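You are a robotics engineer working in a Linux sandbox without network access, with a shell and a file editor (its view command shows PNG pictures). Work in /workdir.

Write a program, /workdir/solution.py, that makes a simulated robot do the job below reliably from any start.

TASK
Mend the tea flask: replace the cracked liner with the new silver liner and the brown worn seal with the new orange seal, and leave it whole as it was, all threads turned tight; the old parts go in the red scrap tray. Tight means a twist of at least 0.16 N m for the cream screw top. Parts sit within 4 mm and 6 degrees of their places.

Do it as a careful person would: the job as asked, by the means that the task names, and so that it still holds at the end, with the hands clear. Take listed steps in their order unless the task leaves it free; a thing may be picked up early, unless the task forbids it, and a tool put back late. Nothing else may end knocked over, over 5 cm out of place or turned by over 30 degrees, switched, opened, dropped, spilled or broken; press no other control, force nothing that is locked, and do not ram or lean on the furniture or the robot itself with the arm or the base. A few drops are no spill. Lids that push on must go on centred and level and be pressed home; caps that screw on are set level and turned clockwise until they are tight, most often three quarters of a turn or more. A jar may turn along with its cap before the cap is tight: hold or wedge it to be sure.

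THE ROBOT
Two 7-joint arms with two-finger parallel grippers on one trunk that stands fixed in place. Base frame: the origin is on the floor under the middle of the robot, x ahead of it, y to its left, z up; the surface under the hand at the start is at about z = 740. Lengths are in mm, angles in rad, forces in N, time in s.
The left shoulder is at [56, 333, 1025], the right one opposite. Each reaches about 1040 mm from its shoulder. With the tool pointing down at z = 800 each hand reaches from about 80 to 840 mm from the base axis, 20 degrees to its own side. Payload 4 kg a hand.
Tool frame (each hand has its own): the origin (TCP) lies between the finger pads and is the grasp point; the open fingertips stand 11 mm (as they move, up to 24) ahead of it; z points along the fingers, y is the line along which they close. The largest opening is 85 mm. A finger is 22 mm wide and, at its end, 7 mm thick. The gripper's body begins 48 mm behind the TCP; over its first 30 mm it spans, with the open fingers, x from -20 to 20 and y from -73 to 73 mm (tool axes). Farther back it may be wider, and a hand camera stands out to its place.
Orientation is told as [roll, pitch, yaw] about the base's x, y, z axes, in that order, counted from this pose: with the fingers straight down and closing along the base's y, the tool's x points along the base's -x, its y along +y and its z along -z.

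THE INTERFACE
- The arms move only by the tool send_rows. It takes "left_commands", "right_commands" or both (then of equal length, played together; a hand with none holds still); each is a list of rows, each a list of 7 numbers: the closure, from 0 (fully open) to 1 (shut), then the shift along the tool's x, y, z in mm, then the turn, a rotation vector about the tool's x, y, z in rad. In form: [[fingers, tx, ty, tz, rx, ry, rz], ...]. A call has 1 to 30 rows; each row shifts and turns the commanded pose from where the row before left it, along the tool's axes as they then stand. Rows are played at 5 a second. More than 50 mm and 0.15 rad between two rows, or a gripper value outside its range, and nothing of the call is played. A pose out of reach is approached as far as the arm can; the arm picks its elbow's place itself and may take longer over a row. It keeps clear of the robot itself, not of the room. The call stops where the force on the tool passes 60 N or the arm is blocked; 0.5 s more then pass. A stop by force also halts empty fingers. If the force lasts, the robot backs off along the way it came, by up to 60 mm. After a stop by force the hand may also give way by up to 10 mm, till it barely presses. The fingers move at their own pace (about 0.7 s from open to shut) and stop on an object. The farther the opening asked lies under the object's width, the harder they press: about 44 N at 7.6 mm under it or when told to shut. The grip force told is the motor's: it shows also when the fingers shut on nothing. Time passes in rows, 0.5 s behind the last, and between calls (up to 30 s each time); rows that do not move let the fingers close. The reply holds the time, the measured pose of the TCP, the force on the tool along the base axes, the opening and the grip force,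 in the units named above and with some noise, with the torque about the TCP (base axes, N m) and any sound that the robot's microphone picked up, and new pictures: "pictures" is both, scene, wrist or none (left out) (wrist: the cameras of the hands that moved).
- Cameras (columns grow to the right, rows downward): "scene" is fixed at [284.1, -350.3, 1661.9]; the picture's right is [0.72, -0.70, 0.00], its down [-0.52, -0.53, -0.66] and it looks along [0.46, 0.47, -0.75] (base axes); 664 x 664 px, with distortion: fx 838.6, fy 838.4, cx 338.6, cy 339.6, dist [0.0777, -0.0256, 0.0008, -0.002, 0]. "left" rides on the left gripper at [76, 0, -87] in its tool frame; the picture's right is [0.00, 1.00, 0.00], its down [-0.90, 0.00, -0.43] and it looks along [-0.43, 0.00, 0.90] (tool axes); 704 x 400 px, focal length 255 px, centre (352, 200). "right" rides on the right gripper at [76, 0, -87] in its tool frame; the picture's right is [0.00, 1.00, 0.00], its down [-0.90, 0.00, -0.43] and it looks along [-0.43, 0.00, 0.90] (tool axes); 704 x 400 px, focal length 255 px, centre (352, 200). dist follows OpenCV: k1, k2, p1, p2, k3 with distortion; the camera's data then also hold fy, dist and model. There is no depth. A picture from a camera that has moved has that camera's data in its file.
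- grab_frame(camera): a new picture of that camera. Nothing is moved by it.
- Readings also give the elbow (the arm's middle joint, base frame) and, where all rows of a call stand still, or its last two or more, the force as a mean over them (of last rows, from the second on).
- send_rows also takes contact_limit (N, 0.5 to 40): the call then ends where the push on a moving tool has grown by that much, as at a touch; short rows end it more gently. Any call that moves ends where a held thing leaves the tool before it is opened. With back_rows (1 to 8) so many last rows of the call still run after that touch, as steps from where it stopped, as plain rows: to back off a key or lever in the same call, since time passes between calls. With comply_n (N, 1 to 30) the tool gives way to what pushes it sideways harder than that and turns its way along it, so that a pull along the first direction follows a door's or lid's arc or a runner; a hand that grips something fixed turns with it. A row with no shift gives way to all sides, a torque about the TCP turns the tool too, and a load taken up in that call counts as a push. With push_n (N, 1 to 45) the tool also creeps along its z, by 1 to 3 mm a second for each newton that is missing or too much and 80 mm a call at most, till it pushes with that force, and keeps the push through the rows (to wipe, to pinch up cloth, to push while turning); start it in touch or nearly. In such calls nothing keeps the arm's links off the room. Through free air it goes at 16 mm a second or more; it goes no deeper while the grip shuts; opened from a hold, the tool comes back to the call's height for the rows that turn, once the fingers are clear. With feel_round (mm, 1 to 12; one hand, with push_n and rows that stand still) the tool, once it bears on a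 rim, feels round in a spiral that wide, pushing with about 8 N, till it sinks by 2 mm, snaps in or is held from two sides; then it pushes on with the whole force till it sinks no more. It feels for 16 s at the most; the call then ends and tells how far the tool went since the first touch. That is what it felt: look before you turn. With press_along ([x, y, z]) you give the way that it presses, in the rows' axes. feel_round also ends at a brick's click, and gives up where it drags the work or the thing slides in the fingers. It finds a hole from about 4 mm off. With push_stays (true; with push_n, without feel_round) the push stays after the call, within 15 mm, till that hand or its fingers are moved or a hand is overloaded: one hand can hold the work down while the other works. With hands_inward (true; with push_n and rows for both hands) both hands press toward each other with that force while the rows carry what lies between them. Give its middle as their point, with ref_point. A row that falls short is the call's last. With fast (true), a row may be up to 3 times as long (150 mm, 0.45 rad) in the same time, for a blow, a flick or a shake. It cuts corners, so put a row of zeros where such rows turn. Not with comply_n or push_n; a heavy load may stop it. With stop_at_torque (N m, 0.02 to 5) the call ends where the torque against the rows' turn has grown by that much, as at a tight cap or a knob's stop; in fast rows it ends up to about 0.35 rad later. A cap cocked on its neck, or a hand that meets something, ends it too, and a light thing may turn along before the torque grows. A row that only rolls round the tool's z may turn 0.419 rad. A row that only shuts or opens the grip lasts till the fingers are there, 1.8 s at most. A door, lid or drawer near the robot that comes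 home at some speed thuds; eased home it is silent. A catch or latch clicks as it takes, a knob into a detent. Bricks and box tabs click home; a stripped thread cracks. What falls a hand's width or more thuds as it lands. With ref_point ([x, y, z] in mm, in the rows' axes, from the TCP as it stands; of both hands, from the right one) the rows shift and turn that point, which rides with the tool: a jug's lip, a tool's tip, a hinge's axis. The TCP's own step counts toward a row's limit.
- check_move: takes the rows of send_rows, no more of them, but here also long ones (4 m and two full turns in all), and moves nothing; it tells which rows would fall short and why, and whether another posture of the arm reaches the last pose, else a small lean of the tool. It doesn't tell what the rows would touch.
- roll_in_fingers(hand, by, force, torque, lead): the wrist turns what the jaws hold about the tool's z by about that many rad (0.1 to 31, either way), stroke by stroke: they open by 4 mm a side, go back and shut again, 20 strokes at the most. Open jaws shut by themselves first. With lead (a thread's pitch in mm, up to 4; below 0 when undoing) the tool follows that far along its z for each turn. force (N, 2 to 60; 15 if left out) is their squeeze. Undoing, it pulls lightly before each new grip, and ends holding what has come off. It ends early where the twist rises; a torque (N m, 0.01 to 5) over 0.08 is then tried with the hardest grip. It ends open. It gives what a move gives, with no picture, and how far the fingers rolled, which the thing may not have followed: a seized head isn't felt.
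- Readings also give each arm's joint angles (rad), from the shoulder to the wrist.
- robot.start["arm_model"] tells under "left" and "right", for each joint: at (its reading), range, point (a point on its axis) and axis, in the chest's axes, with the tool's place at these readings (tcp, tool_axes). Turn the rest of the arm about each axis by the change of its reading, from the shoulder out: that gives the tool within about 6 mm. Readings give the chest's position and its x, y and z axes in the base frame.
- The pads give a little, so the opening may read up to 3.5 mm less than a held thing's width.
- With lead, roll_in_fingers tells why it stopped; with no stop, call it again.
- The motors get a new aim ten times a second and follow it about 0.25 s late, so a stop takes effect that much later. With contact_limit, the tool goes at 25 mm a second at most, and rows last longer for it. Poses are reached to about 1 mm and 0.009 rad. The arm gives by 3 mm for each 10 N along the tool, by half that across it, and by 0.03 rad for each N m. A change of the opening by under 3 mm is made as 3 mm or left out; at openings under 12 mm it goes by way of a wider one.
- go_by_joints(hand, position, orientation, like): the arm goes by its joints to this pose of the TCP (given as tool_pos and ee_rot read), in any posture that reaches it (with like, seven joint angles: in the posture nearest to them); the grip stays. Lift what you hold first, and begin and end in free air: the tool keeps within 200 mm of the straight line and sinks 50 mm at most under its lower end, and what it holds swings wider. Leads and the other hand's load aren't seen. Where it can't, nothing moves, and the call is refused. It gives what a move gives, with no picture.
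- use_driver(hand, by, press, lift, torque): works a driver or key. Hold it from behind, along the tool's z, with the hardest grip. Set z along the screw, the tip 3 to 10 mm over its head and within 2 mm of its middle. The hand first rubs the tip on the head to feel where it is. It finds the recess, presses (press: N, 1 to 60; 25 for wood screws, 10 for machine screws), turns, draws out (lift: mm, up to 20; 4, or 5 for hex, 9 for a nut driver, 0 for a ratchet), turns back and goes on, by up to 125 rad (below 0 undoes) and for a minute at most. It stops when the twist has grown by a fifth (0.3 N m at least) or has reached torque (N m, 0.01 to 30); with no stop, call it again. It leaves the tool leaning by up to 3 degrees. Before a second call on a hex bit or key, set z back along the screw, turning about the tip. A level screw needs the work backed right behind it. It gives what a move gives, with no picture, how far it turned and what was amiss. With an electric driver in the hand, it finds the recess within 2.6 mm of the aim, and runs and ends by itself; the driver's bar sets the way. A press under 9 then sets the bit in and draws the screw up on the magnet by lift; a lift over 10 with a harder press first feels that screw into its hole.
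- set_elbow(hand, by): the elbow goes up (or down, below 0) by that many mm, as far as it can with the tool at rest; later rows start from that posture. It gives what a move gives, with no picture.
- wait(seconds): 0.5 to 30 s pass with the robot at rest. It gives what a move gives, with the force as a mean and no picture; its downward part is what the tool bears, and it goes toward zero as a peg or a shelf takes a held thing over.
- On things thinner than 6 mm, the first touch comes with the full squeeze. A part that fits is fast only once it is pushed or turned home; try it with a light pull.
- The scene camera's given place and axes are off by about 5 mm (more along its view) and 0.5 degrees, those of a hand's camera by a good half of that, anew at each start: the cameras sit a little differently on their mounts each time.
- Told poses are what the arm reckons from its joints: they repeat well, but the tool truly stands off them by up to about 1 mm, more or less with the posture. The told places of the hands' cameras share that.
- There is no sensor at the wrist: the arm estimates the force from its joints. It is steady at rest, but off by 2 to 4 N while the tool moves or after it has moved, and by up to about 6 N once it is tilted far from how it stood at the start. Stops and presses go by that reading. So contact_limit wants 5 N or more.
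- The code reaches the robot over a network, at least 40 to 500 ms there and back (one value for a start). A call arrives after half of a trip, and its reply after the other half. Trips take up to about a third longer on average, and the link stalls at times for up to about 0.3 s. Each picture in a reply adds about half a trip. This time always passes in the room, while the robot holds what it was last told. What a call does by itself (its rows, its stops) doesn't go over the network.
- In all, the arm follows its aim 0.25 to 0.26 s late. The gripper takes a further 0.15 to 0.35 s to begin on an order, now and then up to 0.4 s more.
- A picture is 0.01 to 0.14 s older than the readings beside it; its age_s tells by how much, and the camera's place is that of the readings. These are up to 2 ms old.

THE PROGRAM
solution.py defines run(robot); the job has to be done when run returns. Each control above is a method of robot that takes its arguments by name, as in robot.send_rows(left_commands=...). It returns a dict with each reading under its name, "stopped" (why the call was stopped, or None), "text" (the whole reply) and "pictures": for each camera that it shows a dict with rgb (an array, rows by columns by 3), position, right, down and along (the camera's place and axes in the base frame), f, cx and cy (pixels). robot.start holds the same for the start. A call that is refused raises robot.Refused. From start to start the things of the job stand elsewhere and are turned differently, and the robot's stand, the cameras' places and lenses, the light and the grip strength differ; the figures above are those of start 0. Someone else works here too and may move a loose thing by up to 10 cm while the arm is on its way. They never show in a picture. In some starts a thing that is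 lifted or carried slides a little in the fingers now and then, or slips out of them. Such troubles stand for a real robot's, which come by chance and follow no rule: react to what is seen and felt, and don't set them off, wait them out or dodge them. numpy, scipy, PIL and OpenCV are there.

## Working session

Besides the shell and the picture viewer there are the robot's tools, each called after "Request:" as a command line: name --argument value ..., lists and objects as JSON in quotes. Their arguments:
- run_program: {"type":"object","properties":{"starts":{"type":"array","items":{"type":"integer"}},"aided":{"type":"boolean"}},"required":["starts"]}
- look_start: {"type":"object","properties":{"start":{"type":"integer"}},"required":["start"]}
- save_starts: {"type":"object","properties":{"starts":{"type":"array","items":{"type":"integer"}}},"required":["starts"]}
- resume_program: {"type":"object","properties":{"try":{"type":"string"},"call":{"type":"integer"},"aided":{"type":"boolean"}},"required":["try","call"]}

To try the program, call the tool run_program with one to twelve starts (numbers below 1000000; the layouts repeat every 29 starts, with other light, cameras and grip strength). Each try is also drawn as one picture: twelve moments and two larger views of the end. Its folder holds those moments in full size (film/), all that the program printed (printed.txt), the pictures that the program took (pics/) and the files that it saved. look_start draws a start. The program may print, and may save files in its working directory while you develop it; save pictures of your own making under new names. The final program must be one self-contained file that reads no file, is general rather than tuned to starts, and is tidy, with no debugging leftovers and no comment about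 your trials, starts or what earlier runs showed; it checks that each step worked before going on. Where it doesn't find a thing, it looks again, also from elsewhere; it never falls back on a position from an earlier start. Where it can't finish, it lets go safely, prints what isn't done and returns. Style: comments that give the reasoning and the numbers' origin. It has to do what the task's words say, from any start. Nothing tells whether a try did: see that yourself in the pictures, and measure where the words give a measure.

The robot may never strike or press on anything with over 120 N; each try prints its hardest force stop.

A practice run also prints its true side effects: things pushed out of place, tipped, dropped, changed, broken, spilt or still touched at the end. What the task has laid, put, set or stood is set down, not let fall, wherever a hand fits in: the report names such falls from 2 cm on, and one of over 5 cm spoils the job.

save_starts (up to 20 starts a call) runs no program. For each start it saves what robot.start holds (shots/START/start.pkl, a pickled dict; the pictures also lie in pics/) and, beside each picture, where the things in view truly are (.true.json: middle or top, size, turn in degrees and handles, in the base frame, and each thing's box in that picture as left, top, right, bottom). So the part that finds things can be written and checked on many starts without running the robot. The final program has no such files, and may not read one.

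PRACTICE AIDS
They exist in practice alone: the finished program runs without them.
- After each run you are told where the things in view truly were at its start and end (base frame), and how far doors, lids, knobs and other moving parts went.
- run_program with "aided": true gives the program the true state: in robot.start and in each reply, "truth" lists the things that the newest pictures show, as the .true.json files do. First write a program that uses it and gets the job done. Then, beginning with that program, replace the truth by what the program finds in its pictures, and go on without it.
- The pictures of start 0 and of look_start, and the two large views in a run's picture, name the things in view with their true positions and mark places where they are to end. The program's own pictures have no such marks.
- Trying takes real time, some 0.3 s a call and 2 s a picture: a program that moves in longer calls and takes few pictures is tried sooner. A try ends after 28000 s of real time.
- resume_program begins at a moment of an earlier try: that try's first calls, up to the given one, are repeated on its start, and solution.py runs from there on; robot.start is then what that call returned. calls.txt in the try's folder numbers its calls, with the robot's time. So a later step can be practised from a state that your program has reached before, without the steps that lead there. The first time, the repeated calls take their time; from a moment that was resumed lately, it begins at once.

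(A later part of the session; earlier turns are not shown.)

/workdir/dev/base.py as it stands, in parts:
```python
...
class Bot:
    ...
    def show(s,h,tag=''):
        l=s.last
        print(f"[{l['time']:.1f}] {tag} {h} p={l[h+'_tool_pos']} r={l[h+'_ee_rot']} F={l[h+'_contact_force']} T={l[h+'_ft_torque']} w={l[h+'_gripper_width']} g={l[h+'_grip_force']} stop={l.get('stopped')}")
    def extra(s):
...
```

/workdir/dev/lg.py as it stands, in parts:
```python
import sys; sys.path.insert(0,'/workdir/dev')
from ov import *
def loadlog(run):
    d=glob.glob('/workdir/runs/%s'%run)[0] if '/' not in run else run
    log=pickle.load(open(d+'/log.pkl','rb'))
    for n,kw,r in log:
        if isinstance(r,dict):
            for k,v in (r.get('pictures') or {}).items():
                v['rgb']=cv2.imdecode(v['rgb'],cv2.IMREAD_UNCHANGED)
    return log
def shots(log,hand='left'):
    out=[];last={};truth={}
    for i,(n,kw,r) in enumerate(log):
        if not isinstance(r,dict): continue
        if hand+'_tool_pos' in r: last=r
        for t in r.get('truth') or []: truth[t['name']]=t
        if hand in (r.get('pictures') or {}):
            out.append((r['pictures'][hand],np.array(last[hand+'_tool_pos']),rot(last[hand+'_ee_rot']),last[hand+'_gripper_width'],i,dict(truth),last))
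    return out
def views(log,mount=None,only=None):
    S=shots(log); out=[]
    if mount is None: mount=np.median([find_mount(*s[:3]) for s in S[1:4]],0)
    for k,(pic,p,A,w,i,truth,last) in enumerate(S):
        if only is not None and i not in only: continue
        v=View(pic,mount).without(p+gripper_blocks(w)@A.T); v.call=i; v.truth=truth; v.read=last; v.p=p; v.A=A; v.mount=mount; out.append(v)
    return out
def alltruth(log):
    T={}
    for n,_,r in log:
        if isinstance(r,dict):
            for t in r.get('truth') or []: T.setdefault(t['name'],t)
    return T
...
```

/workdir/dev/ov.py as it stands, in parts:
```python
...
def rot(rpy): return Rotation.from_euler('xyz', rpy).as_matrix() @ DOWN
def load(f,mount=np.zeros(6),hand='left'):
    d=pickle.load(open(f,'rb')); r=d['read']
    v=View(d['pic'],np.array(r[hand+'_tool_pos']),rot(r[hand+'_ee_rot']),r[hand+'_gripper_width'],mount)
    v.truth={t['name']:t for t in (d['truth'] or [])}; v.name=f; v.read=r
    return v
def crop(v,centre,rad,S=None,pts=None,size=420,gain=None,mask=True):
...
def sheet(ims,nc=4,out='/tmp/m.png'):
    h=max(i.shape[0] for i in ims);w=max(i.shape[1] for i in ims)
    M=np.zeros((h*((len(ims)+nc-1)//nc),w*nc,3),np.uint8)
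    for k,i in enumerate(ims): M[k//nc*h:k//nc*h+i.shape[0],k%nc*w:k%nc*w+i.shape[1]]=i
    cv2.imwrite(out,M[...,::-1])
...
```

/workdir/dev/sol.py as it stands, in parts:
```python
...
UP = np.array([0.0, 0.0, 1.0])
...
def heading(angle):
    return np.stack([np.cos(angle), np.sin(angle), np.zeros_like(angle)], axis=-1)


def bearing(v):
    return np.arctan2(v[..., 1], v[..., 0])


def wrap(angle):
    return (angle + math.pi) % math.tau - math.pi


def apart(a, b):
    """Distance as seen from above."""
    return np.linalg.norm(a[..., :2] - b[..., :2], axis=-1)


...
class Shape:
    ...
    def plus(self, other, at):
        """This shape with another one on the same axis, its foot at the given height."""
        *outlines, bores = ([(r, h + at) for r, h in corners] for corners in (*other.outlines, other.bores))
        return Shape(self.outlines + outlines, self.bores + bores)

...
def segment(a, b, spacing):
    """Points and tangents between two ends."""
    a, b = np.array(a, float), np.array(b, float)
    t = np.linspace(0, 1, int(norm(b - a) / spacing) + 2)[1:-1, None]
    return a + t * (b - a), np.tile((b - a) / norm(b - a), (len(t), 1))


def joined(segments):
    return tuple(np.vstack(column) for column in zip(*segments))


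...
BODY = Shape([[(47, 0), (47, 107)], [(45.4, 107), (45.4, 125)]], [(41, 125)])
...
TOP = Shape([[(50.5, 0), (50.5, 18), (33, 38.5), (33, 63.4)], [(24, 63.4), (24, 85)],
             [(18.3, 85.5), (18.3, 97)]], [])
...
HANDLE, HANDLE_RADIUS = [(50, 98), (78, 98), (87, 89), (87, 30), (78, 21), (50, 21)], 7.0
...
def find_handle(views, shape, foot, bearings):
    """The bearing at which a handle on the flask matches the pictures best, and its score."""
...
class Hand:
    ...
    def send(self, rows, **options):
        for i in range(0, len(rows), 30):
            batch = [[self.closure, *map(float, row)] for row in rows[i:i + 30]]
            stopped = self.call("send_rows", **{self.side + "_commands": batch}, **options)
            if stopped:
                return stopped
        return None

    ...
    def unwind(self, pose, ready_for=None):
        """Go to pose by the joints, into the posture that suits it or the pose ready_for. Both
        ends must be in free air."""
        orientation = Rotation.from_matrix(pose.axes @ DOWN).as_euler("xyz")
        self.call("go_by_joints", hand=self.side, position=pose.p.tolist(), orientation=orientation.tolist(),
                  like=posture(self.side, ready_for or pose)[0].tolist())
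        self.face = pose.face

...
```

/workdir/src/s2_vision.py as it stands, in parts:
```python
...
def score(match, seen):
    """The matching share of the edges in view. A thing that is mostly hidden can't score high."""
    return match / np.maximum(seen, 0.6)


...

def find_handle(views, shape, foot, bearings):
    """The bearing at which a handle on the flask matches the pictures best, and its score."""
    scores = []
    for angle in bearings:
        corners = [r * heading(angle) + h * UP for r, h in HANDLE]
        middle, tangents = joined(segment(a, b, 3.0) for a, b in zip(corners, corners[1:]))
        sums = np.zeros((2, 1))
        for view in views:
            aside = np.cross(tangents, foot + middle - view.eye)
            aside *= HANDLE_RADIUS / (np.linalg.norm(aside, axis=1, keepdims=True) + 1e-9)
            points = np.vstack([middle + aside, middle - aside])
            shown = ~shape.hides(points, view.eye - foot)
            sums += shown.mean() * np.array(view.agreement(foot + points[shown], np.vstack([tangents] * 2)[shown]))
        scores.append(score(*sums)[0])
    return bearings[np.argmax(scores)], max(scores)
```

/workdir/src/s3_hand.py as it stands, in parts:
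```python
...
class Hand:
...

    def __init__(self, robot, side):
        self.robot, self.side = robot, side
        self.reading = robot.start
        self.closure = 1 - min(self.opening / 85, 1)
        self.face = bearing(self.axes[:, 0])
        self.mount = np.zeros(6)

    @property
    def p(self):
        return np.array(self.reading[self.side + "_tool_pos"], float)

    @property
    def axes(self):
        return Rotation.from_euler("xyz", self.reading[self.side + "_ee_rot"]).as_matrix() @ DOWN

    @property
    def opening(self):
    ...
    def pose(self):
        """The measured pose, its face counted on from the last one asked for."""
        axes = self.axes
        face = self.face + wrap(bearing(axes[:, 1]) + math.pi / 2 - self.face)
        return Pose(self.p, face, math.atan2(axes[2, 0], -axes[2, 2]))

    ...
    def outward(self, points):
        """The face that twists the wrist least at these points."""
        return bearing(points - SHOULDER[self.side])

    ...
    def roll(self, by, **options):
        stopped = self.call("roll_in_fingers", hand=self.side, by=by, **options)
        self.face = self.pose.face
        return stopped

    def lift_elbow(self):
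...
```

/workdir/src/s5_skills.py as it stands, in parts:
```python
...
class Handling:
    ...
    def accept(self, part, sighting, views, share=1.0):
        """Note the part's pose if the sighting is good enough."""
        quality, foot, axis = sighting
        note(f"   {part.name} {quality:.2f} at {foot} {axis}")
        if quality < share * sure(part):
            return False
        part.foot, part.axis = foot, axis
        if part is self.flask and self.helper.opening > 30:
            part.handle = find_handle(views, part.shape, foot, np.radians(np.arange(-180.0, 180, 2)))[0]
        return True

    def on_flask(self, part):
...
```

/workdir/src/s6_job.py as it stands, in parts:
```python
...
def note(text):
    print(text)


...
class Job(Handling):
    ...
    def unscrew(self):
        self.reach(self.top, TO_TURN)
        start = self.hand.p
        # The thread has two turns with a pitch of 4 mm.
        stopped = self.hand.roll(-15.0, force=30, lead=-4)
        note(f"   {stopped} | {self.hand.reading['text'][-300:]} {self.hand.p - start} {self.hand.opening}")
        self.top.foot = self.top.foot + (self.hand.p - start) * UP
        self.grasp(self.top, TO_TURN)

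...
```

Request:
run_program --starts '[0]' --aided true

```text
start 0: the program ran to its end; ended at 187 s after 65 calls; force stops 0; side effects: fl shoulder is still touched; fl jacket is still touched; picture: runs/027_start0/film.png
truly, at the start (base frame, mm): teal tea flask middle [668.0, 236.0, 811.0], turned -89.0 degrees; new silver liner middle [636.0, 442.0, 829.0], turned 170.0 degrees; new orange seal middle [703.0, 546.0, 756.0], turned -133.0 degrees; teal flask cup middle [668.0, 260.0, 947.0], turned -89.0 degrees; cream screw top middle [668.0, 260.0, 903.0], turned -89.0 degrees; scrap top [699.0, -73.0, 753.0], turned -92.0 degrees
truly, at the end (base frame, mm): teal tea flask middle [483.0, 66.0, 802.0], turned -92.0 degrees; new silver liner middle [636.0, 442.0, 829.0], turned 170.0 degrees; black collar middle [484.0, 90.0, 879.0], turned -92.0 degrees; new orange seal middle [703.0, 546.0, 756.0], turned -133.0 degrees; teal flask cup middle [515.0, 334.0, 763.0], turned -81.0 degrees; cream screw top middle [458.0, 168.0, 965.0], turned -25.0 degrees; black stopper middle [458.0, 167.0, 1004.0], turned -25.0 degrees; cracked liner middle [484.0, 90.0, 826.0], turned -92.0 degrees; brown worn seal middle [484.0, 90.0, 903.0], turned -92.0 degrees; scrap top [699.0, -73.0, 753.0], turned -92.0 degrees; red scrap tray middle [699.0, -73.0, 764.0], turned -92.0 degrees; grey painted board middle [712.0, 231.0, 744.0], turned -92.0 degrees
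 88.8 740.3] [0. 0. 1.]
   flask 0.58 at [479.7  88.8 740.3] [0. 0. 1.]
   width 65.7
   in hand 0.59 [ 0.3  0.2 -1.2] [-0.  0.]
   aim error [ 0.1 -0.   0.4]
   landed True [-0.2  0.3  1.5]
   flask 0.61 at [479.9  89.7 740.2] [-0. -0.  1.]
   flask 0.59 at [483.7  89.6 740.3] [-0.  0.  1.]
   screw top 0.60 at [483.9  89.8 852.8] [-0. -0.  1.]
   it has come off its thread and is still held | .9
right_joint angles: [-0.03, 1.096, -0.182, 1.894, 1.599, -1.059, -0.171]
right_elbow: [433.1, -347.0, 1217.9]
chest position: [-0.0, 0.1, 1024.8]
chest axes: [[1.0, 0.0, 0.0], [0.0, 1.0, 0.0], [0.0, 0.0, 1.0]]
fingers rolled: -13.09
strokes: 5
stopped: it has come off its thread and is still held [ 0.   0.3 13.4] 65.7
   width 65.7
   [63 184s] left hand out of reach, approached as far as the arm can: row 1
   [64 186s] left hand out of reach, approached as far as the arm can: row 7 (row 7: joint 6, 7 at its end (1 is at the shoulder); short by 4.0 mm and 0.035 rad)
   [65 187s] left hand out of reach, approached as far as the arm can: row 1 (row 1: joint 6, 7 at its end (1 is at the shoulder); short by 15.0 mm and 0.122 rad)
Traceback (most recent call last):
  File "solution.py", line 1497, in run
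    try: _run(REC)
         ~~~~^^^^^
  File "solution.py", line 1466, in run
    Job(robot).run()
    ~~~~~~~~~~~~~~^^
  File "solution.py", line 1448, in run
    self.park(self.top, beside)
    ~~~~~~~~~^^^^^^^^^^^^^^^^^^
  File "solution.py", line 1361, in park
    self.bring(part, self.parking(part, near))
    ~~~~~~~~~~^^^^^^^^^^^^^^^^^^^^^^^^^^^^^^^^
  File "solution.py", line 1352, in bring
    if self.move(part, goal, **options):
       ~~~~~~~~~^^^^^^^^^^^^^^^^^^^^^^^
  File "solution.py", line 1208, in move
    self.put(goal if upright else self.parking(part), proud if upright else 0.0)
    ~~~~~~~~^^^^^^^^^^^^^^^^^^^^^^^^^^^^^^^^^^^^^^^^^^^^^^^^^^^^^^^^^^^^^^^^^^^^
  File "solution.py", line 1182, in put
    place, pose = self.carry(goal)
                  ~~~~~~~~~~^^^^^^
  File "solution.py", line 1162, in carry
    self.travel(poses[best])
    ~~~~~~~~~~~^^^^^^^^^^^^^
  File "solution.py", line 985, in travel
    hand.go(*route(hand, goal, probes, discs, self.bench.inland, 0.0 if self.held else CRUISE))
    ~~~~~~~^^^^^^^^^^^^^^^^^^^^^^^^^^^^^^^^^^^^^^^^^^^^^^^^^^^^^^^^^^^^^^^^^^^^^^^^^^^^^^^^^^^^
  File "solution.py", line 531, in go
    raise Trouble(f"the {self.side} hand fell short of its aim")
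<run_path>.Trouble: the left hand fell short of its aim
```

```bash
cd /workdir; cat runs/027_start0/printed.txt | head -60; cat > dev/tr.py <<'E'
import sys; sys.path.insert(0,'/workdir/dev')
from lg import *
log=pickle.load(open(glob.glob('/workdir/runs/%s'%sys.argv[1])[0]+'/log.pkl','rb'))
a=int(sys.argv[2]) if len(sys.argv)>2 else 0; b=int(sys.argv[3]) if len(sys.argv)>3 else len(log)
np.set_printoptions(precision=1,suppress=True)
for i,(n,kw,r) in list(enumerate(log))[a:b+1]:
    if not isinstance(r,dict): print(i,n,'REFUSED',r); continue
    side='right' if 'right_commands' in kw or kw.get('hand')=='right' else 'left'
    k={k:(len(v) if 'commands' in k else v) for k,v in kw.items() if k not in('like','position','orientation','hand')}
    k=' '.join('%s=%s'%(a.replace('_commands',''),b) for a,b in k.items())
    if side+'_tool_pos' not in r: print(i,n); continue
    A=rot(r[side+'_ee_rot']); face=np.arctan2(A[1,1],A[0,1])+np.pi/2; tilt=np.arctan2(A[2,0],-A[2,2])
    print(i,'%.0fs'%r['time'],n.replace('send_rows','rows'),k,np.array(r[side+'_tool_pos']),'f%.2f t%.2f'%(wrap(face),tilt),'w',r[side+'_gripper_width'],'F',np.array(r[side+'_contact_force']),'q',' '.join('%.2f'%x for x in r[side+'_joint angles']) if '-q' in sys.argv or 1 else '',(r.get('stopped') or '')[:40])
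E
python3 dev/tr.py 027_start0
```

```text
   flask 0.77 at [667.2 260.4 749.9] [-0. -0.  1.]
   new seal 0.70 at [701.7 546.2 749.2] [0. 0. 1.]
   new liner 0.49 at [636.7 443.1 749.7] [-0. -0.  1.]
   workplace [480.2  88.7 740. ] -1.57
   flask 0.71 at [668.4 260.4 749.6] [-0. -0.  1.]
   cup 0.83 at [667.2 260.1 924.8] [-0.  0.  1.]
   width 57.6
   in hand 0.82 [-0.7  0.4 -0.5] [0.1 0. ]
   aim error [ 0.7 -0.3  0.3]
   landed True [-0.  -0.1  1.2]
   cup 0.78 at [514.1 334.  740.1] [-0.  0.  1.]
   flask 0.63 at [667.4 260.9 749.5] [-0. -0.  1.]
   width 66.0
   in hand 0.56 [ 0.4 -0.1 -0.5] [-0.2 -0.1]
   aim error [ 0.2  0.2 -0.2]
   landed True [0.  0.3 1.1]
   flask 0.59 at [479.8  88.8 740.3] [0. 0. 1.]
   flask 0.58 at [479.7  88.8 740.3] [0. 0. 1.]
   width 65.7
   in hand 0.59 [ 0.3  0.2 -1.2] [-0.  0.]
   aim error [ 0.1 -0.   0.4]
   landed True [-0.2  0.3  1.5]
   flask 0.61 at [479.9  89.7 740.2] [-0. -0.  1.]
   flask 0.59 at [483.7  89.6 740.3] [-0.  0.  1.]
   screw top 0.60 at [483.9  89.8 852.8] [-0. -0.  1.]
   it has come off its thread and is still held | .9
right_joint angles: [-0.03, 1.096, -0.182, 1.894, 1.599, -1.059, -0.171]
right_elbow: [433.1, -347.0, 1217.9]
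chest position: [-0.0, 0.1, 1024.8]
chest axes: [[1.0, 0.0, 0.0], [0.0, 1.0, 0.0], [0.0, 0.0, 1.0]]
fingers rolled: -13.09
strokes: 5
stopped: it has come off its thread and is still held [ 0.   0.3 13.4] 65.7
   width 65.7
   [63 184s] left hand out of reach, approached as far as the arm can: row 1
   [64 186s] left hand out of reach, approached as far as the arm can: row 7 (row 7: joint 6, 7 at its end (1 is at the shoulder); short by 4.0 mm and 0.035 rad)
   [65 187s] left hand out of reach, approached as far as the arm can: row 1 (row 1: joint 6, 7 at its end (1 is at the shoulder); short by 15.0 mm and 0.122 rad)
Traceback (most recent call last):
  File "solution.py", line 1497, in run
    try: _run(REC)
         ~~~~^^^^^
  File "solution.py", line 1466, in run
    Job(robot).run()
    ~~~~~~~~~~~~~~^^
  File "solution.py", line 1448, in run
    self.park(self.top, beside)
    ~~~~~~~~~^^^^^^^^^^^^^^^^^^
  File "solution.py", line 1361, in park
    self.bring(part, self.parking(part, near))
    ~~~~~~~~~~^^^^^^^^^^^^^^^^^^^^^^^^^^^^^^^^
  File "solution.py", line 1352, in bring
    if self.move(part, goal, **options):
       ~~~~~~~~~^^^^^^^^^^^^^^^^^^^^^^^
  File "solution.py", line 1208, in move
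    self.put(goal if upright else self.parking(part), proud if upright else 0.0)
    ~~~~~~~~^^^^^^^^^^^^^^^^^^^^^^^^^^^^^^^^^^^^^^^^^^^^^^^^^^^^^^^^^^^^^^^^^^^^
  File "solution.py", line 1182, in put
    place, pose = self.carry(goal)
                  ~~~~~~~~~~^^^^^^
  File "solution.py", line 1162, in carry
0 0s start  [ 431.5  330.4 1122.8] f-3.14 t-0.00 w 85.2 F [0. 0. 0.] q -0.90 0.35 -1.28 1.44 0.34 1.60 2.79 
1 5s rows right=10 [ 380.7 -360.4 1129.9] f-3.14 t0.00 w 85.2 F [ 1.  -0.2 -1.4] q -1.23 0.52 -1.80 1.54 0.50 1.71 2.61 
2 17s go_by_joints  [ 419.7 -330.1 1080. ] f1.57 t1.22 w 85.2 F [-1.  -2.  -4.3] q -0.61 0.55 0.11 1.71 2.27 -1.85 -0.64 
3 24s go_by_joints  [ 539.9  560.  1109.4] f-0.00 t0.45 w 85.2 F [ 1.6 -1.5  0.9] q -0.62 0.25 -0.04 1.46 -0.26 1.06 0.67 
4 25s rows left=2 [ 539.8  560.1 1110.3] f0.00 t0.45 w 85.2 F [ 1.  -1.8  2.5] q -0.62 0.25 -0.04 1.47 -0.27 1.06 0.67 
5 grab_frame
6 28s rows left=7 [ 560.   279.3 1110.5] f-0.00 t0.45 w 85.2 F [-0.1 -0.4  1.5] q -0.04 0.15 -0.21 1.59 0.12 0.97 -0.20 
7 grab_frame
8 30s rows left=8 [ 519.9  -20.1 1112.1] f-0.00 t0.45 w 85.2 F [1.3 0.9 0.3] q 0.63 0.42 -0.31 1.23 0.50 1.25 -0.99 
9 grab_frame
10 40s rows left=16 [ 667.   261.  1015.1] f-0.11 t0.10 w 85.2 F [-0.3 -2.3  0.3] q -0.06 0.72 -0.38 0.96 0.26 1.40 -0.14 
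11 grab_frame
12 42s rows left=2 [667.2 259.6 997.6] f-0.11 t0.10 w 85.2 F [-1.4 -1.5  1.9] q -0.05 0.73 -0.38 1.00 0.27 1.36 -0.15 
13 44s rows left=8 contact_limit=6.0 [667.  260.5 963.4] f-0.11 t0.10 w 85.2 F [ 0.1 -0.2  1.7] q -0.06 0.74 -0.37 1.08 0.27 1.26 -0.16 
14 46s rows left=1 [667.  260.4 963.9] f-0.11 t0.11 w 57.6 F [0.6 0.8 2.6] q -0.07 0.74 -0.37 1.09 0.27 1.25 -0.16 
15 47s rows left=4 [667.6 260.1 983.6] f-0.11 t0.10 w 57.6 F [ 0.3 -0.7  0.8] q -0.05 0.73 -0.37 1.03 0.26 1.32 -0.15 
16 51s rows left=12 [514.3 334.9 807.1] f0.01 t0.11 w 57.2 F [-0.6 -1.4  1.8] q -0.20 0.63 -0.28 1.91 0.33 0.54 -0.29 
17 grab_frame
18 52s rows left=2 [515.7 334.3 807.4] f0.01 t0.10 w 57.2 F [-0.1 -1.1 -0.2] q -0.21 0.63 -0.28 1.90 0.32 0.55 -0.28 
19 54s rows left=10 contact_limit=6.0 [515.3 334.  779.9] f0.01 t0.11 w 57.2 F [-0.4  0.2  2.9] q -0.18 0.68 -0.24 1.92 0.34 0.47 -0.31 stopped in row 7 (left hand): the force 
20 56s rows left=8 contact_limit=6.0 [515.  334.5 779.9] f0.01 t0.11 w 57.2 F [-0.7 -0.2  1.8] q -0.18 0.68 -0.24 1.92 0.34 0.47 -0.30 stopped in row 3 (left hand): the force 
21 57s rows left=1 [515.1 334.4 780. ] f0.01 t0.11 w 85.2 F [-0.6  0.3  1.9] q -0.18 0.68 -0.24 1.92 0.34 0.47 -0.31 
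22 58s rows left=4 [514.9 334.2 831.5] f0.02 t0.11 w 85.2 F [-1.1 -0.5  0.1] q -0.22 0.58 -0.30 1.89 0.29 0.61 -0.27 
23 grab_frame
24 62s rows left=11 [ 667.5  259.5 1004.2] f-0.42 t-0.00 w 85.2 F [-0.4  0.3  1.4] q -0.03 0.82 -0.40 0.80 0.29 1.57 0.16 
25 grab_frame
26 64s rows left=2 [666.5 260.8 984.9] f-0.41 t0.00 w 85.2 F [ 0.3 -0.6 -0.5] q -0.04 0.82 -0.40 0.87 0.29 1.50 0.15 
27 67s rows left=12 contact_limit=6.0 [667.6 260.9 930.2] f-0.42 t0.00 w 85.2 F [ 0.3 -1.   1.8] q -0.06 0.85 -0.42 0.99 0.32 1.36 0.13 
28 68s rows left=1 [667.7 260.4 930.8] f-0.42 t-0.00 w 66.0 F [0.9 0.  0.3] q -0.06 0.85 -0.42 0.98 0.32 1.37 0.13 
29 70s rows left=4 [667.3 260.3 950.2] f-0.42 t-0.00 w 66.0 F [ 0.3 -0.9 -4. ] q -0.05 0.84 -0.41 0.94 0.31 1.42 0.13 
30 73s rows left=11 [481.4  87.9 952.2] f-0.42 t-0.00 w 66.0 F [-1.  -2.1 -3.2] q 0.21 0.55 -0.48 1.49 0.26 1.16 -0.32 
31 grab_frame
32 75s rows left=2 [480.6  88.9 952. ] f-0.42 t-0.00 w 66.0 F [-1.  -1.6 -3.7] q 0.22 0.55 -0.48 1.50 0.27 1.16 -0.33 
33 77s rows left=11 contact_limit=6.0 [480.4  89.  921.9] f-0.42 t-0.00 w 66.0 F [ 0.8  0.6 -1.4] q 0.23 0.58 -0.46 1.55 0.28 1.08 -0.34 stopped in row 8 (left hand): the force 
34 78s rows left=8 contact_limit=6.0 [480.4  89.  921.9] f-0.42 t-0.00 w 66.0 F [ 0.6  1.1 -1. ] q 0.23 0.58 -0.46 1.55 0.28 1.08 -0.34 stopped in row 3 (left hand): the force 
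35 80s rows left=1 [480.5  88.9 922. ] f-0.42 t0.00 w 84.8 F [0.6 0.8 1.5] q 0.23 0.58 -0.46 1.55 0.28 1.08 -0.34 
36 81s rows left=5 [479.8  89.4 994.6] f-0.42 t0.00 w 84.8 F [ 0.6 -0.8 -0.3] q 0.22 0.50 -0.48 1.42 0.24 1.27 -0.30 
37 grab_frame
38 83s rows left=4 [480.2  88.9 995. ] f-0.52 t0.00 w 84.8 F [-0.3  0.   1.7] q 0.21 0.51 -0.50 1.42 0.25 1.28 -0.21 
39 grab_frame
40 85s rows left=2 [480.   88.6 975.5] f-0.52 t-0.00 w 84.8 F [ 1.2 -1.5  0. ] q 0.21 0.53 -0.49 1.46 0.26 1.23 -0.22 
41 88s rows left=12 contact_limit=6.0 [479.9  88.6 921.7] f-0.52 t-0.00 w 84.8 F [-1.4  0.7  1.6] q 0.23 0.58 -0.47 1.55 0.29 1.08 -0.24 
42 90s rows left=1 [480.1  89.1 922. ] f-0.52 t0.00 w 65.7 F [-1.3  1.   1.2] q 0.22 0.58 -0.47 1.55 0.28 1.08 -0.24 
43 91s rows left=4 [480.3  88.5 941.7] f-0.52 t0.00 w 65.7 F [-0.3 -1.3 -3.6] q 0.22 0.56 -0.47 1.52 0.27 1.13 -0.23 
44 93s rows left=5 [480.2  88.7 950.5] f-0.70 t0.01 w 65.7 F [-1.4 -1.2 -4.6] q 0.20 0.55 -0.52 1.51 0.29 1.15 -0.07 
45 grab_frame
46 94s rows left=2 [480.2  88.8 950.9] f-0.70 t0.00 w 65.7 F [-0.6 -1.1 -4.8] q 0.19 0.55 -0.52 1.51 0.29 1.16 -0.07 
47 97s rows left=11 contact_limit=6.0 [480.1  89.2 922. ] f-0.70 t-0.00 w 65.7 F [ 0.3 -2.6 -2.1] q 0.20 0.59 -0.50 1.55 0.31 1.09 -0.09 stopped in row 8 (left hand): the force 
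48 98s rows left=8 contact_limit=6.0 [479.9  89.1 922. ] f-0.70 t-0.00 w 65.7 F [-0.3 -2.4 -3. ] q 0.21 0.59 -0.50 1.55 0.31 1.09 -0.09 stopped in row 3 (left hand): the force 
49 99s rows left=1 [480.   89.1 922.2] f-0.70 t-0.00 w 85.2 F [-0.3 -2.6 -0.2] q 0.21 0.59 -0.50 1.55 0.31 1.09 -0.09 
50 101s rows left=5 [479.7  88.9 995. ] f-0.70 t-0.00 w 85.2 F [-0.1 -0.9  0.8] q 0.20 0.51 -0.52 1.42 0.26 1.28 -0.04 
51 grab_frame
52 103s rows right=1 [ 419.9 -330.1 1079.9] f1.57 t1.22 w 50.4 F [-1.9 -2.  -3. ] q -0.61 0.55 0.11 1.71 2.27 -1.85 -0.64 
53 107s rows right=16 [479.9 -67.7 831.1] f1.57 t1.22 w 50.4 F [-1.1 -2.6 -3.4] q -0.14 1.02 -0.10 1.92 1.76 -1.16 -0.23 
54 111s rows right=16 contact_limit=6.0 [479.8   3.4 807.8] f1.57 t1.22 w 50.4 F [-2.1 -1.4 -3.6] q -0.03 1.09 -0.18 1.90 1.59 -1.06 -0.17 
55 113s rows right=1 [480.3   2.9 807.8] f1.57 t1.22 w 13.7 F [-2.8 -4.2 -3. ] q -0.03 1.09 -0.18 1.89 1.60 -1.06 -0.18 
56 114s rows left=5 [480.3  90.  994.7] f-0.51 t-0.01 w 85.2 F [-0.6  0.8 -1.7] q 0.22 0.51 -0.48 1.41 0.23 1.28 -0.19 
57 grab_frame
58 116s rows left=2 [483.6  89.3 975.3] f-0.53 t0.01 w 85.2 F [-1.7 -0.2 -0.9] q 0.22 0.52 -0.47 1.45 0.24 1.22 -0.20 
59 119s rows left=12 contact_limit=6.0 [484.   89.7 921.3] f-0.52 t-0.01 w 85.2 F [-0.7 -1.2  0.2] q 0.24 0.58 -0.44 1.54 0.27 1.09 -0.23 
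60 180s roll_in_fingers by=-15.0 force=30 lead=-4 [484.   90.  934.7] f3.14 t-0.00 w 65.7 F [-0.1 -1.3 -0.7] q 1.19 0.77 1.22 1.57 -0.74 1.33 -3.01 it has come off its thread and is still 
61 181s rows left=1 [484.1  90.  934.8] f3.14 t-0.00 w 65.7 F [-0.1 -1.3 -0.8] q 1.19 0.77 1.22 1.57 -0.74 1.33 -3.01 
62 183s rows left=4 [484.1  90.5 955.3] f3.14 t-0.00 w 65.7 F [ 0.8 -1.4 -1.2] q 1.21 0.78 1.31 1.53 -0.77 1.41 -2.99 
63 184s set_elbow by=300 [484.2  90.4 955.5] f3.14 t-0.01 w 65.7 F [ 0.9 -1.7 -0.3] q 1.18 0.73 1.20 1.53 -0.69 1.35 -3.05 
64 186s rows left=30 [458.2 167.5 992.9] f-2.49 t-0.01 w 65.7 F [ 1.  -1.2 -0.7] q 1.12 1.23 2.13 1.65 -1.13 2.05 -3.05 
65 187s rows left=7 [458.4 167.7 992.4] f-2.48 t-0.01 w 65.7 F [ 1.  -0.6 -0.8] q 1.11 1.23 2.13 1.65 -1.13 2.05 -3.06 
```

View /workdir/runs/027_start0/film.png

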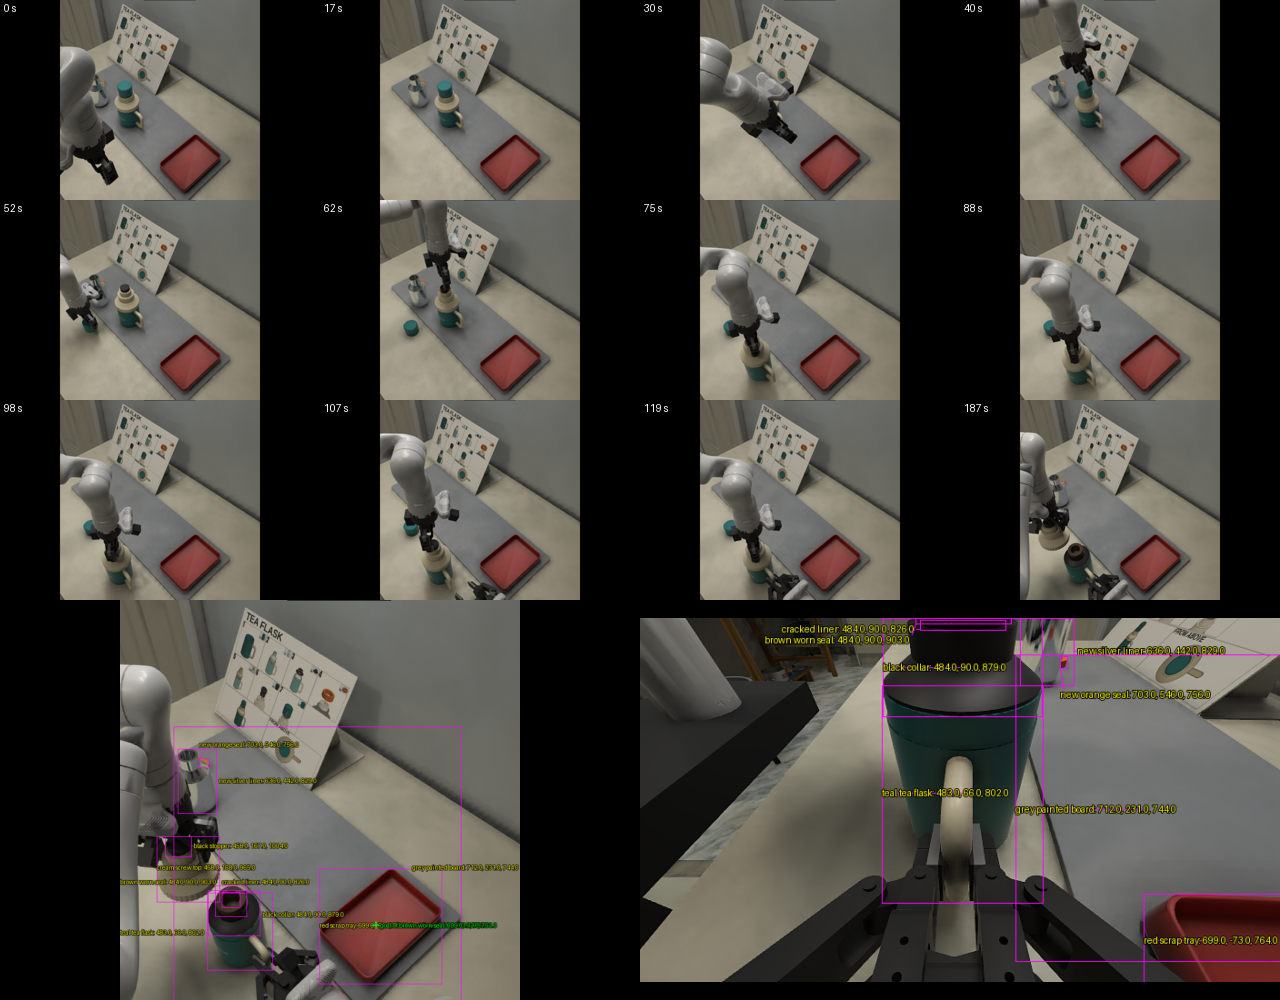

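```bash
cd /workdir; cat > /tmp/a.py <<'E'
import sys; sys.path.insert(0,'/workdir/dev')
from lg import *
log=loadlog('027_start0')
V=views(log)
ims=[]
sh=BODY.plus(TOP,112)
for v in V:
    t=v.truth
    if 'cream screw top' not in t or v.call<10: continue
    top=t['cream screw top']; fl=t['teal tea flask']
    m=np.array(top['middle'],float); foot=m*(1,1,0)+(fl['middle'][2]-62)*UP
    b=np.radians(np.arange(-180.,180,2))
    sc=np.array([find_handle([v],sh,foot,[a])[1] for a in b])
    o=np.argsort(-sc)[:4]
    print(v.call,{k:x for k,x in fl.items() if 'turn' in k},np.degrees(b[o]),sc[o])
    if v.call in(25,37,39,51):
        a=b[o[0]]; corners=[r*heading(a)+h*UP for r,h in HANDLE]
        mid,_=joined(segment(a,b,3.0) for a,b in zip(corners,corners[1:]))
        ims.append(crop(v,foot+80*UP,130,pts=foot+mid,size=500))
sheet(ims,2)
E
python3 /tmp/a.py
```

```text
Traceback (most recent call last):
  File "/tmp/a.py", line 11, in <module>
    m=np.array(top['middle'],float); foot=m*(1,1,0)+(fl['middle'][2]-62)*UP
               ~~~^^^^^^^^^^
KeyError: 'middle'
```

View /tmp/m.png

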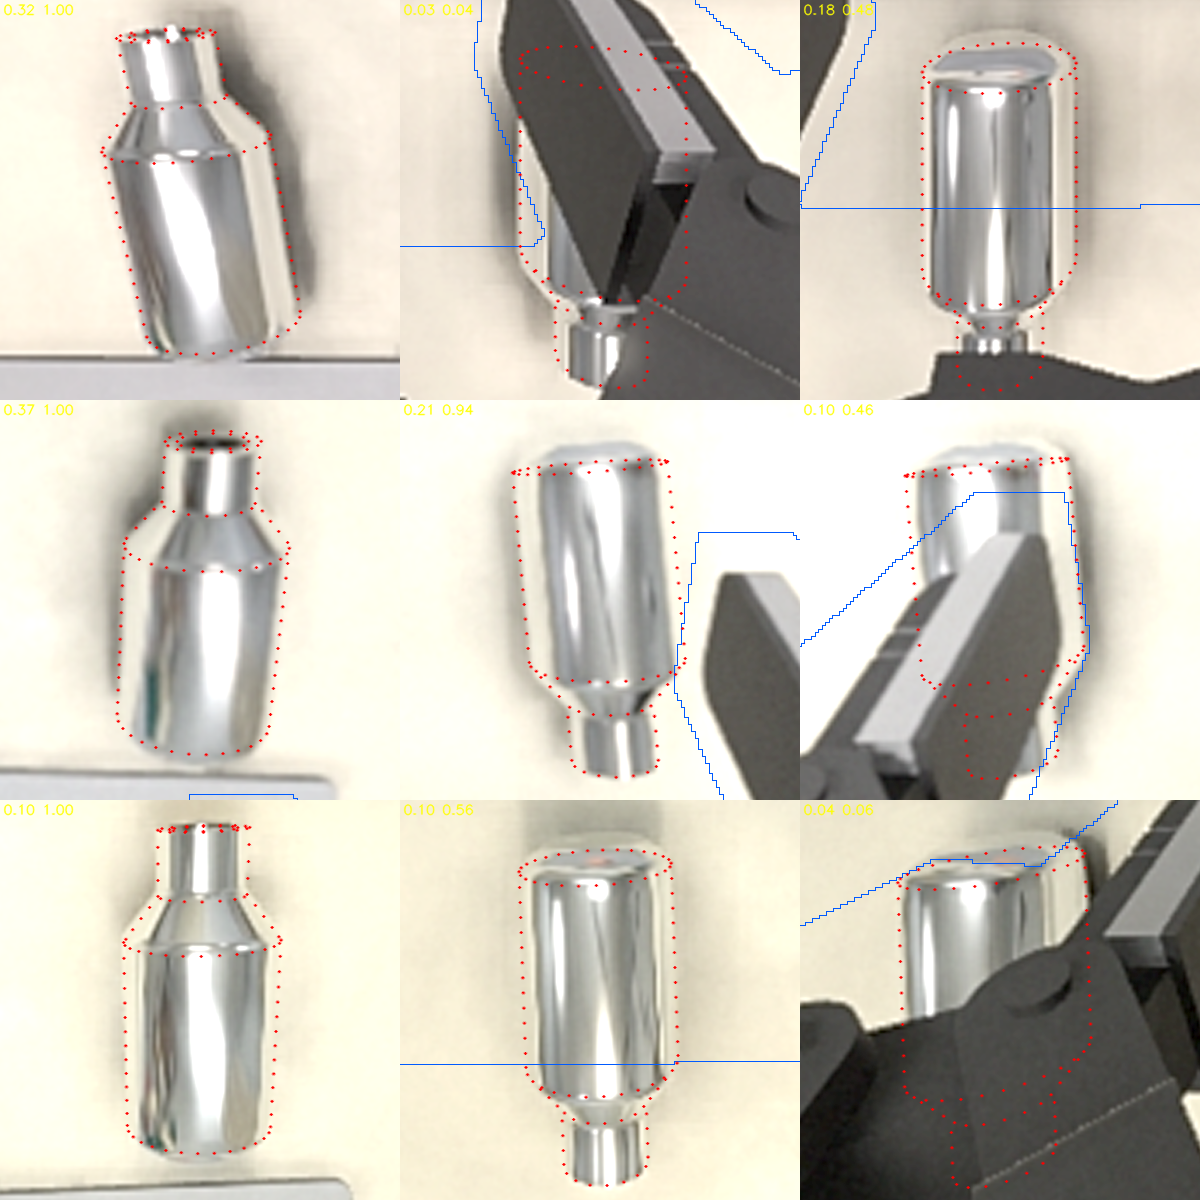

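```bash
cd /workdir; python3 - <<'E'
import sys; sys.path.insert(0,'/workdir/dev')
from lg import *
log=loadlog('027_start0')
for k,t in alltruth(log).items(): print(t)
E
```

```text
{'name': 'teal tea flask', 'centre': [668.0, 236.0, 811.0], 'size': [142.0, 94.0, 125.0], 'yaw': -89.0, 'tilt': 0, 'foot_top_z': [749.0, 874.0]}
{'name': 'new silver liner', 'centre': [636.0, 442.0, 829.0], 'size': [76.0, 76.0, 160.0], 'yaw': 170.0, 'tilt': 0, 'foot_top_z': [749.0, 909.0]}
{'name': 'new orange seal', 'centre': [703.0, 546.0, 756.0], 'size': [51.0, 51.0, 14.0], 'yaw': -133.0, 'tilt': 0, 'foot_top_z': [749.0, 763.0]}
{'name': 'teal flask cup', 'centre': [668.0, 260.0, 947.0], 'size': [58.0, 58.0, 46.0], 'yaw': -89.0, 'tilt': 0, 'foot_top_z': [924.0, 970.0]}
{'name': 'cream screw top', 'centre': [668.0, 260.0, 903.0], 'size': [101.0, 101.0, 85.0], 'yaw': -89.0, 'tilt': 0, 'foot_top_z': [861.0, 946.0]}
{'name': 'scrap', 'top': [699.0, -73.0, 753.0], 'size': [134.0, 204.0], 'yaw': -92.0}
{'name': 'grey painted board', 'centre': [712.0, 231.0, 744.0], 'size': [800.0, 280.0, 9.0], 'yaw': -92.0, 'tilt': 0, 'foot_top_z': [740.0, 749.0]}
{'name': 'red scrap tray', 'centre': [699.0, -73.0, 764.0], 'size': [140.0, 210.0, 30.0], 'yaw': -92.0, 'tilt': 0, 'foot_top_z': [749.0, 779.0]}
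{'name': 'flask leaflet', 'centre': [960.0, 501.0, 873.0], 'size': [420.0, 193.0, 265.0], 'yaw': -92.0, 'tilt': 0, 'foot_top_z': [740.0, 1005.0]}
{'name': 'black stopper', 'centre': [668.0, 260.0, 943.0], 'size': [38.0, 38.0, 34.0], 'yaw': -89.0, 'tilt': 0, 'foot_top_z': [926.0, 960.0]}
```

```bash
cd /workdir; sed -i "s/\['middle'\]/['centre']/g; s/if 'turn' in k/if 'yaw' in k/" /tmp/a.py; python3 /tmp/a.py
```

```text
11 {'yaw': -89.0} [ -90. -150.  -80.  -78.] [0.34 0.27 0.26 0.26]
17 {'yaw': -89.0} [-174. -172. -178. -176.] [0.21 0.19 0.18 0.18]
23 {'yaw': -89.0} [-174. -172. -176.  168.] [0.17 0.16 0.15 0.15]
25 {'yaw': -89.0} [-90. -80. -78. -92.] [0.34 0.23 0.21 0.19]
31 {'yaw': -89.0} [-90. -88. -80. -82.] [0.42 0.28 0.2  0.19]
37 {'yaw': -89.0} [-90. -80. -78.  28.] [0.22 0.19 0.19 0.17]
39 {'yaw': -89.0} [-80. -78. -90.  28.] [0.26 0.21 0.17 0.17]
45 {'yaw': -99.0} [ -98. -100.  -90.  -92.] [0.35 0.22 0.2  0.18]
51 {'yaw': -99.0} [ -90.  -88.  -86. -100.] [0.29 0.25 0.21 0.16]
57 {'yaw': -92.0} [-96. -92. -78. -94.] [0.22 0.21 0.16 0.16]
```

View /tmp/m.png

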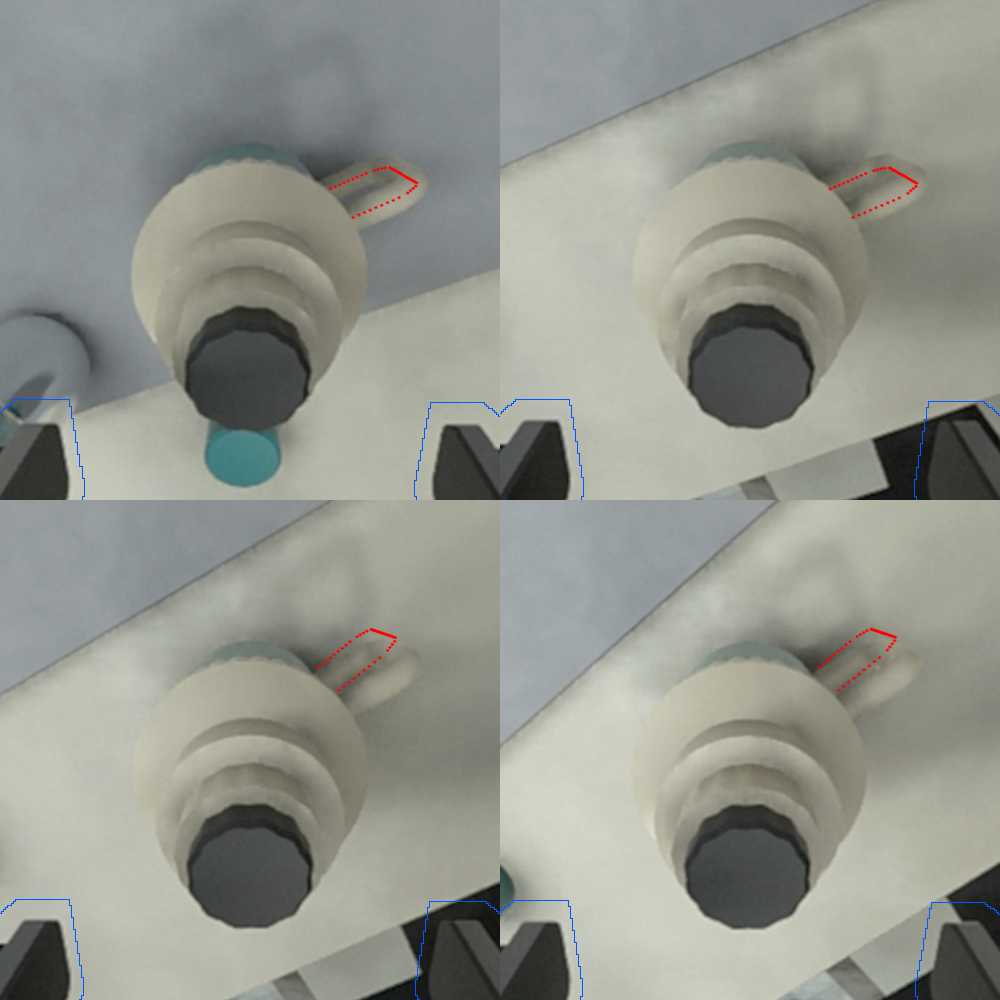

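```bash
cd /workdir; python3 - <<'E'
import re
def sub(f,a,b):
    s=open(f).read(); assert s.count(a)==1,(f,a,s.count(a)); open(f,'w').write(s.replace(a,b))
sub('src/s3_hand.py','''        self.face = self.pose.face
        return stopped
''','''        # The last joint tells which way round the wrist is wound now.
        self.face = self.outward(self.p) - self.reading[self.side + "_joint angles"][6]
        return stopped
''')
sub('src/s5_skills.py','''        part.foot, part.axis = foot, axis
        if part is self.flask and self.helper.opening > 30:
            part.handle = find_handle(views, part.shape, foot, np.radians(np.arange(-180.0, 180, 2)))[0]
        return True
''','''        if part is self.flask and self.helper.opening < 30:
            part.handle = bearing(self.helper.p - foot)
        elif part is self.flask:
            part.handle = find_handle(views, part.shape, foot, part.handle if apart(foot, part.foot) < 6 else None)
        part.foot, part.axis = foot, axis
        return True
''')
sub('src/s5_skills.py','''part.handle if apart(foot, part.foot) < 6 else None)''','''part.handle if part.stands_at(foot) else None)''')
sub('src/s4_world.py','''    @property
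    def solids(self):''','''    def stands_at(self, foot):
        return self.foot is not None and apart(foot, self.foot) < 6

    @property
    def solids(self):''')
sub('src/s2_vision.py','''def find_handle(views, shape, foot, bearings):
    """The bearing at which a handle on the flask matches the pictures best, and its score."""
    scores = []
''','''def find_handle(views, shape, foot, expected):
    """The bearing at which a handle on the flask matches the pictures best. Cream on the pale
    table shows so little that a bearing that is known from before gets a head start."""
    bearings, scores = (expected or 0.0) + np.radians(np.arange(0.0, 360, 2)), []
''')
sub('src/s2_vision.py','''    return bearings[np.argmax(scores)], max(scores)''','''    scores[0] += 0.0 if expected is None else 0.2
    return wrap(bearings[np.argmax(scores)])''')
sub('src/s6_job.py','''note(f"   {stopped} | {self.hand.reading['text'][-300:]} {self.hand.p - start}''','''note(f"   {stopped} | {self.hand.p - start}''')
E
python3 dev/build.py dev/rec.py
```

```text
(no output)
```

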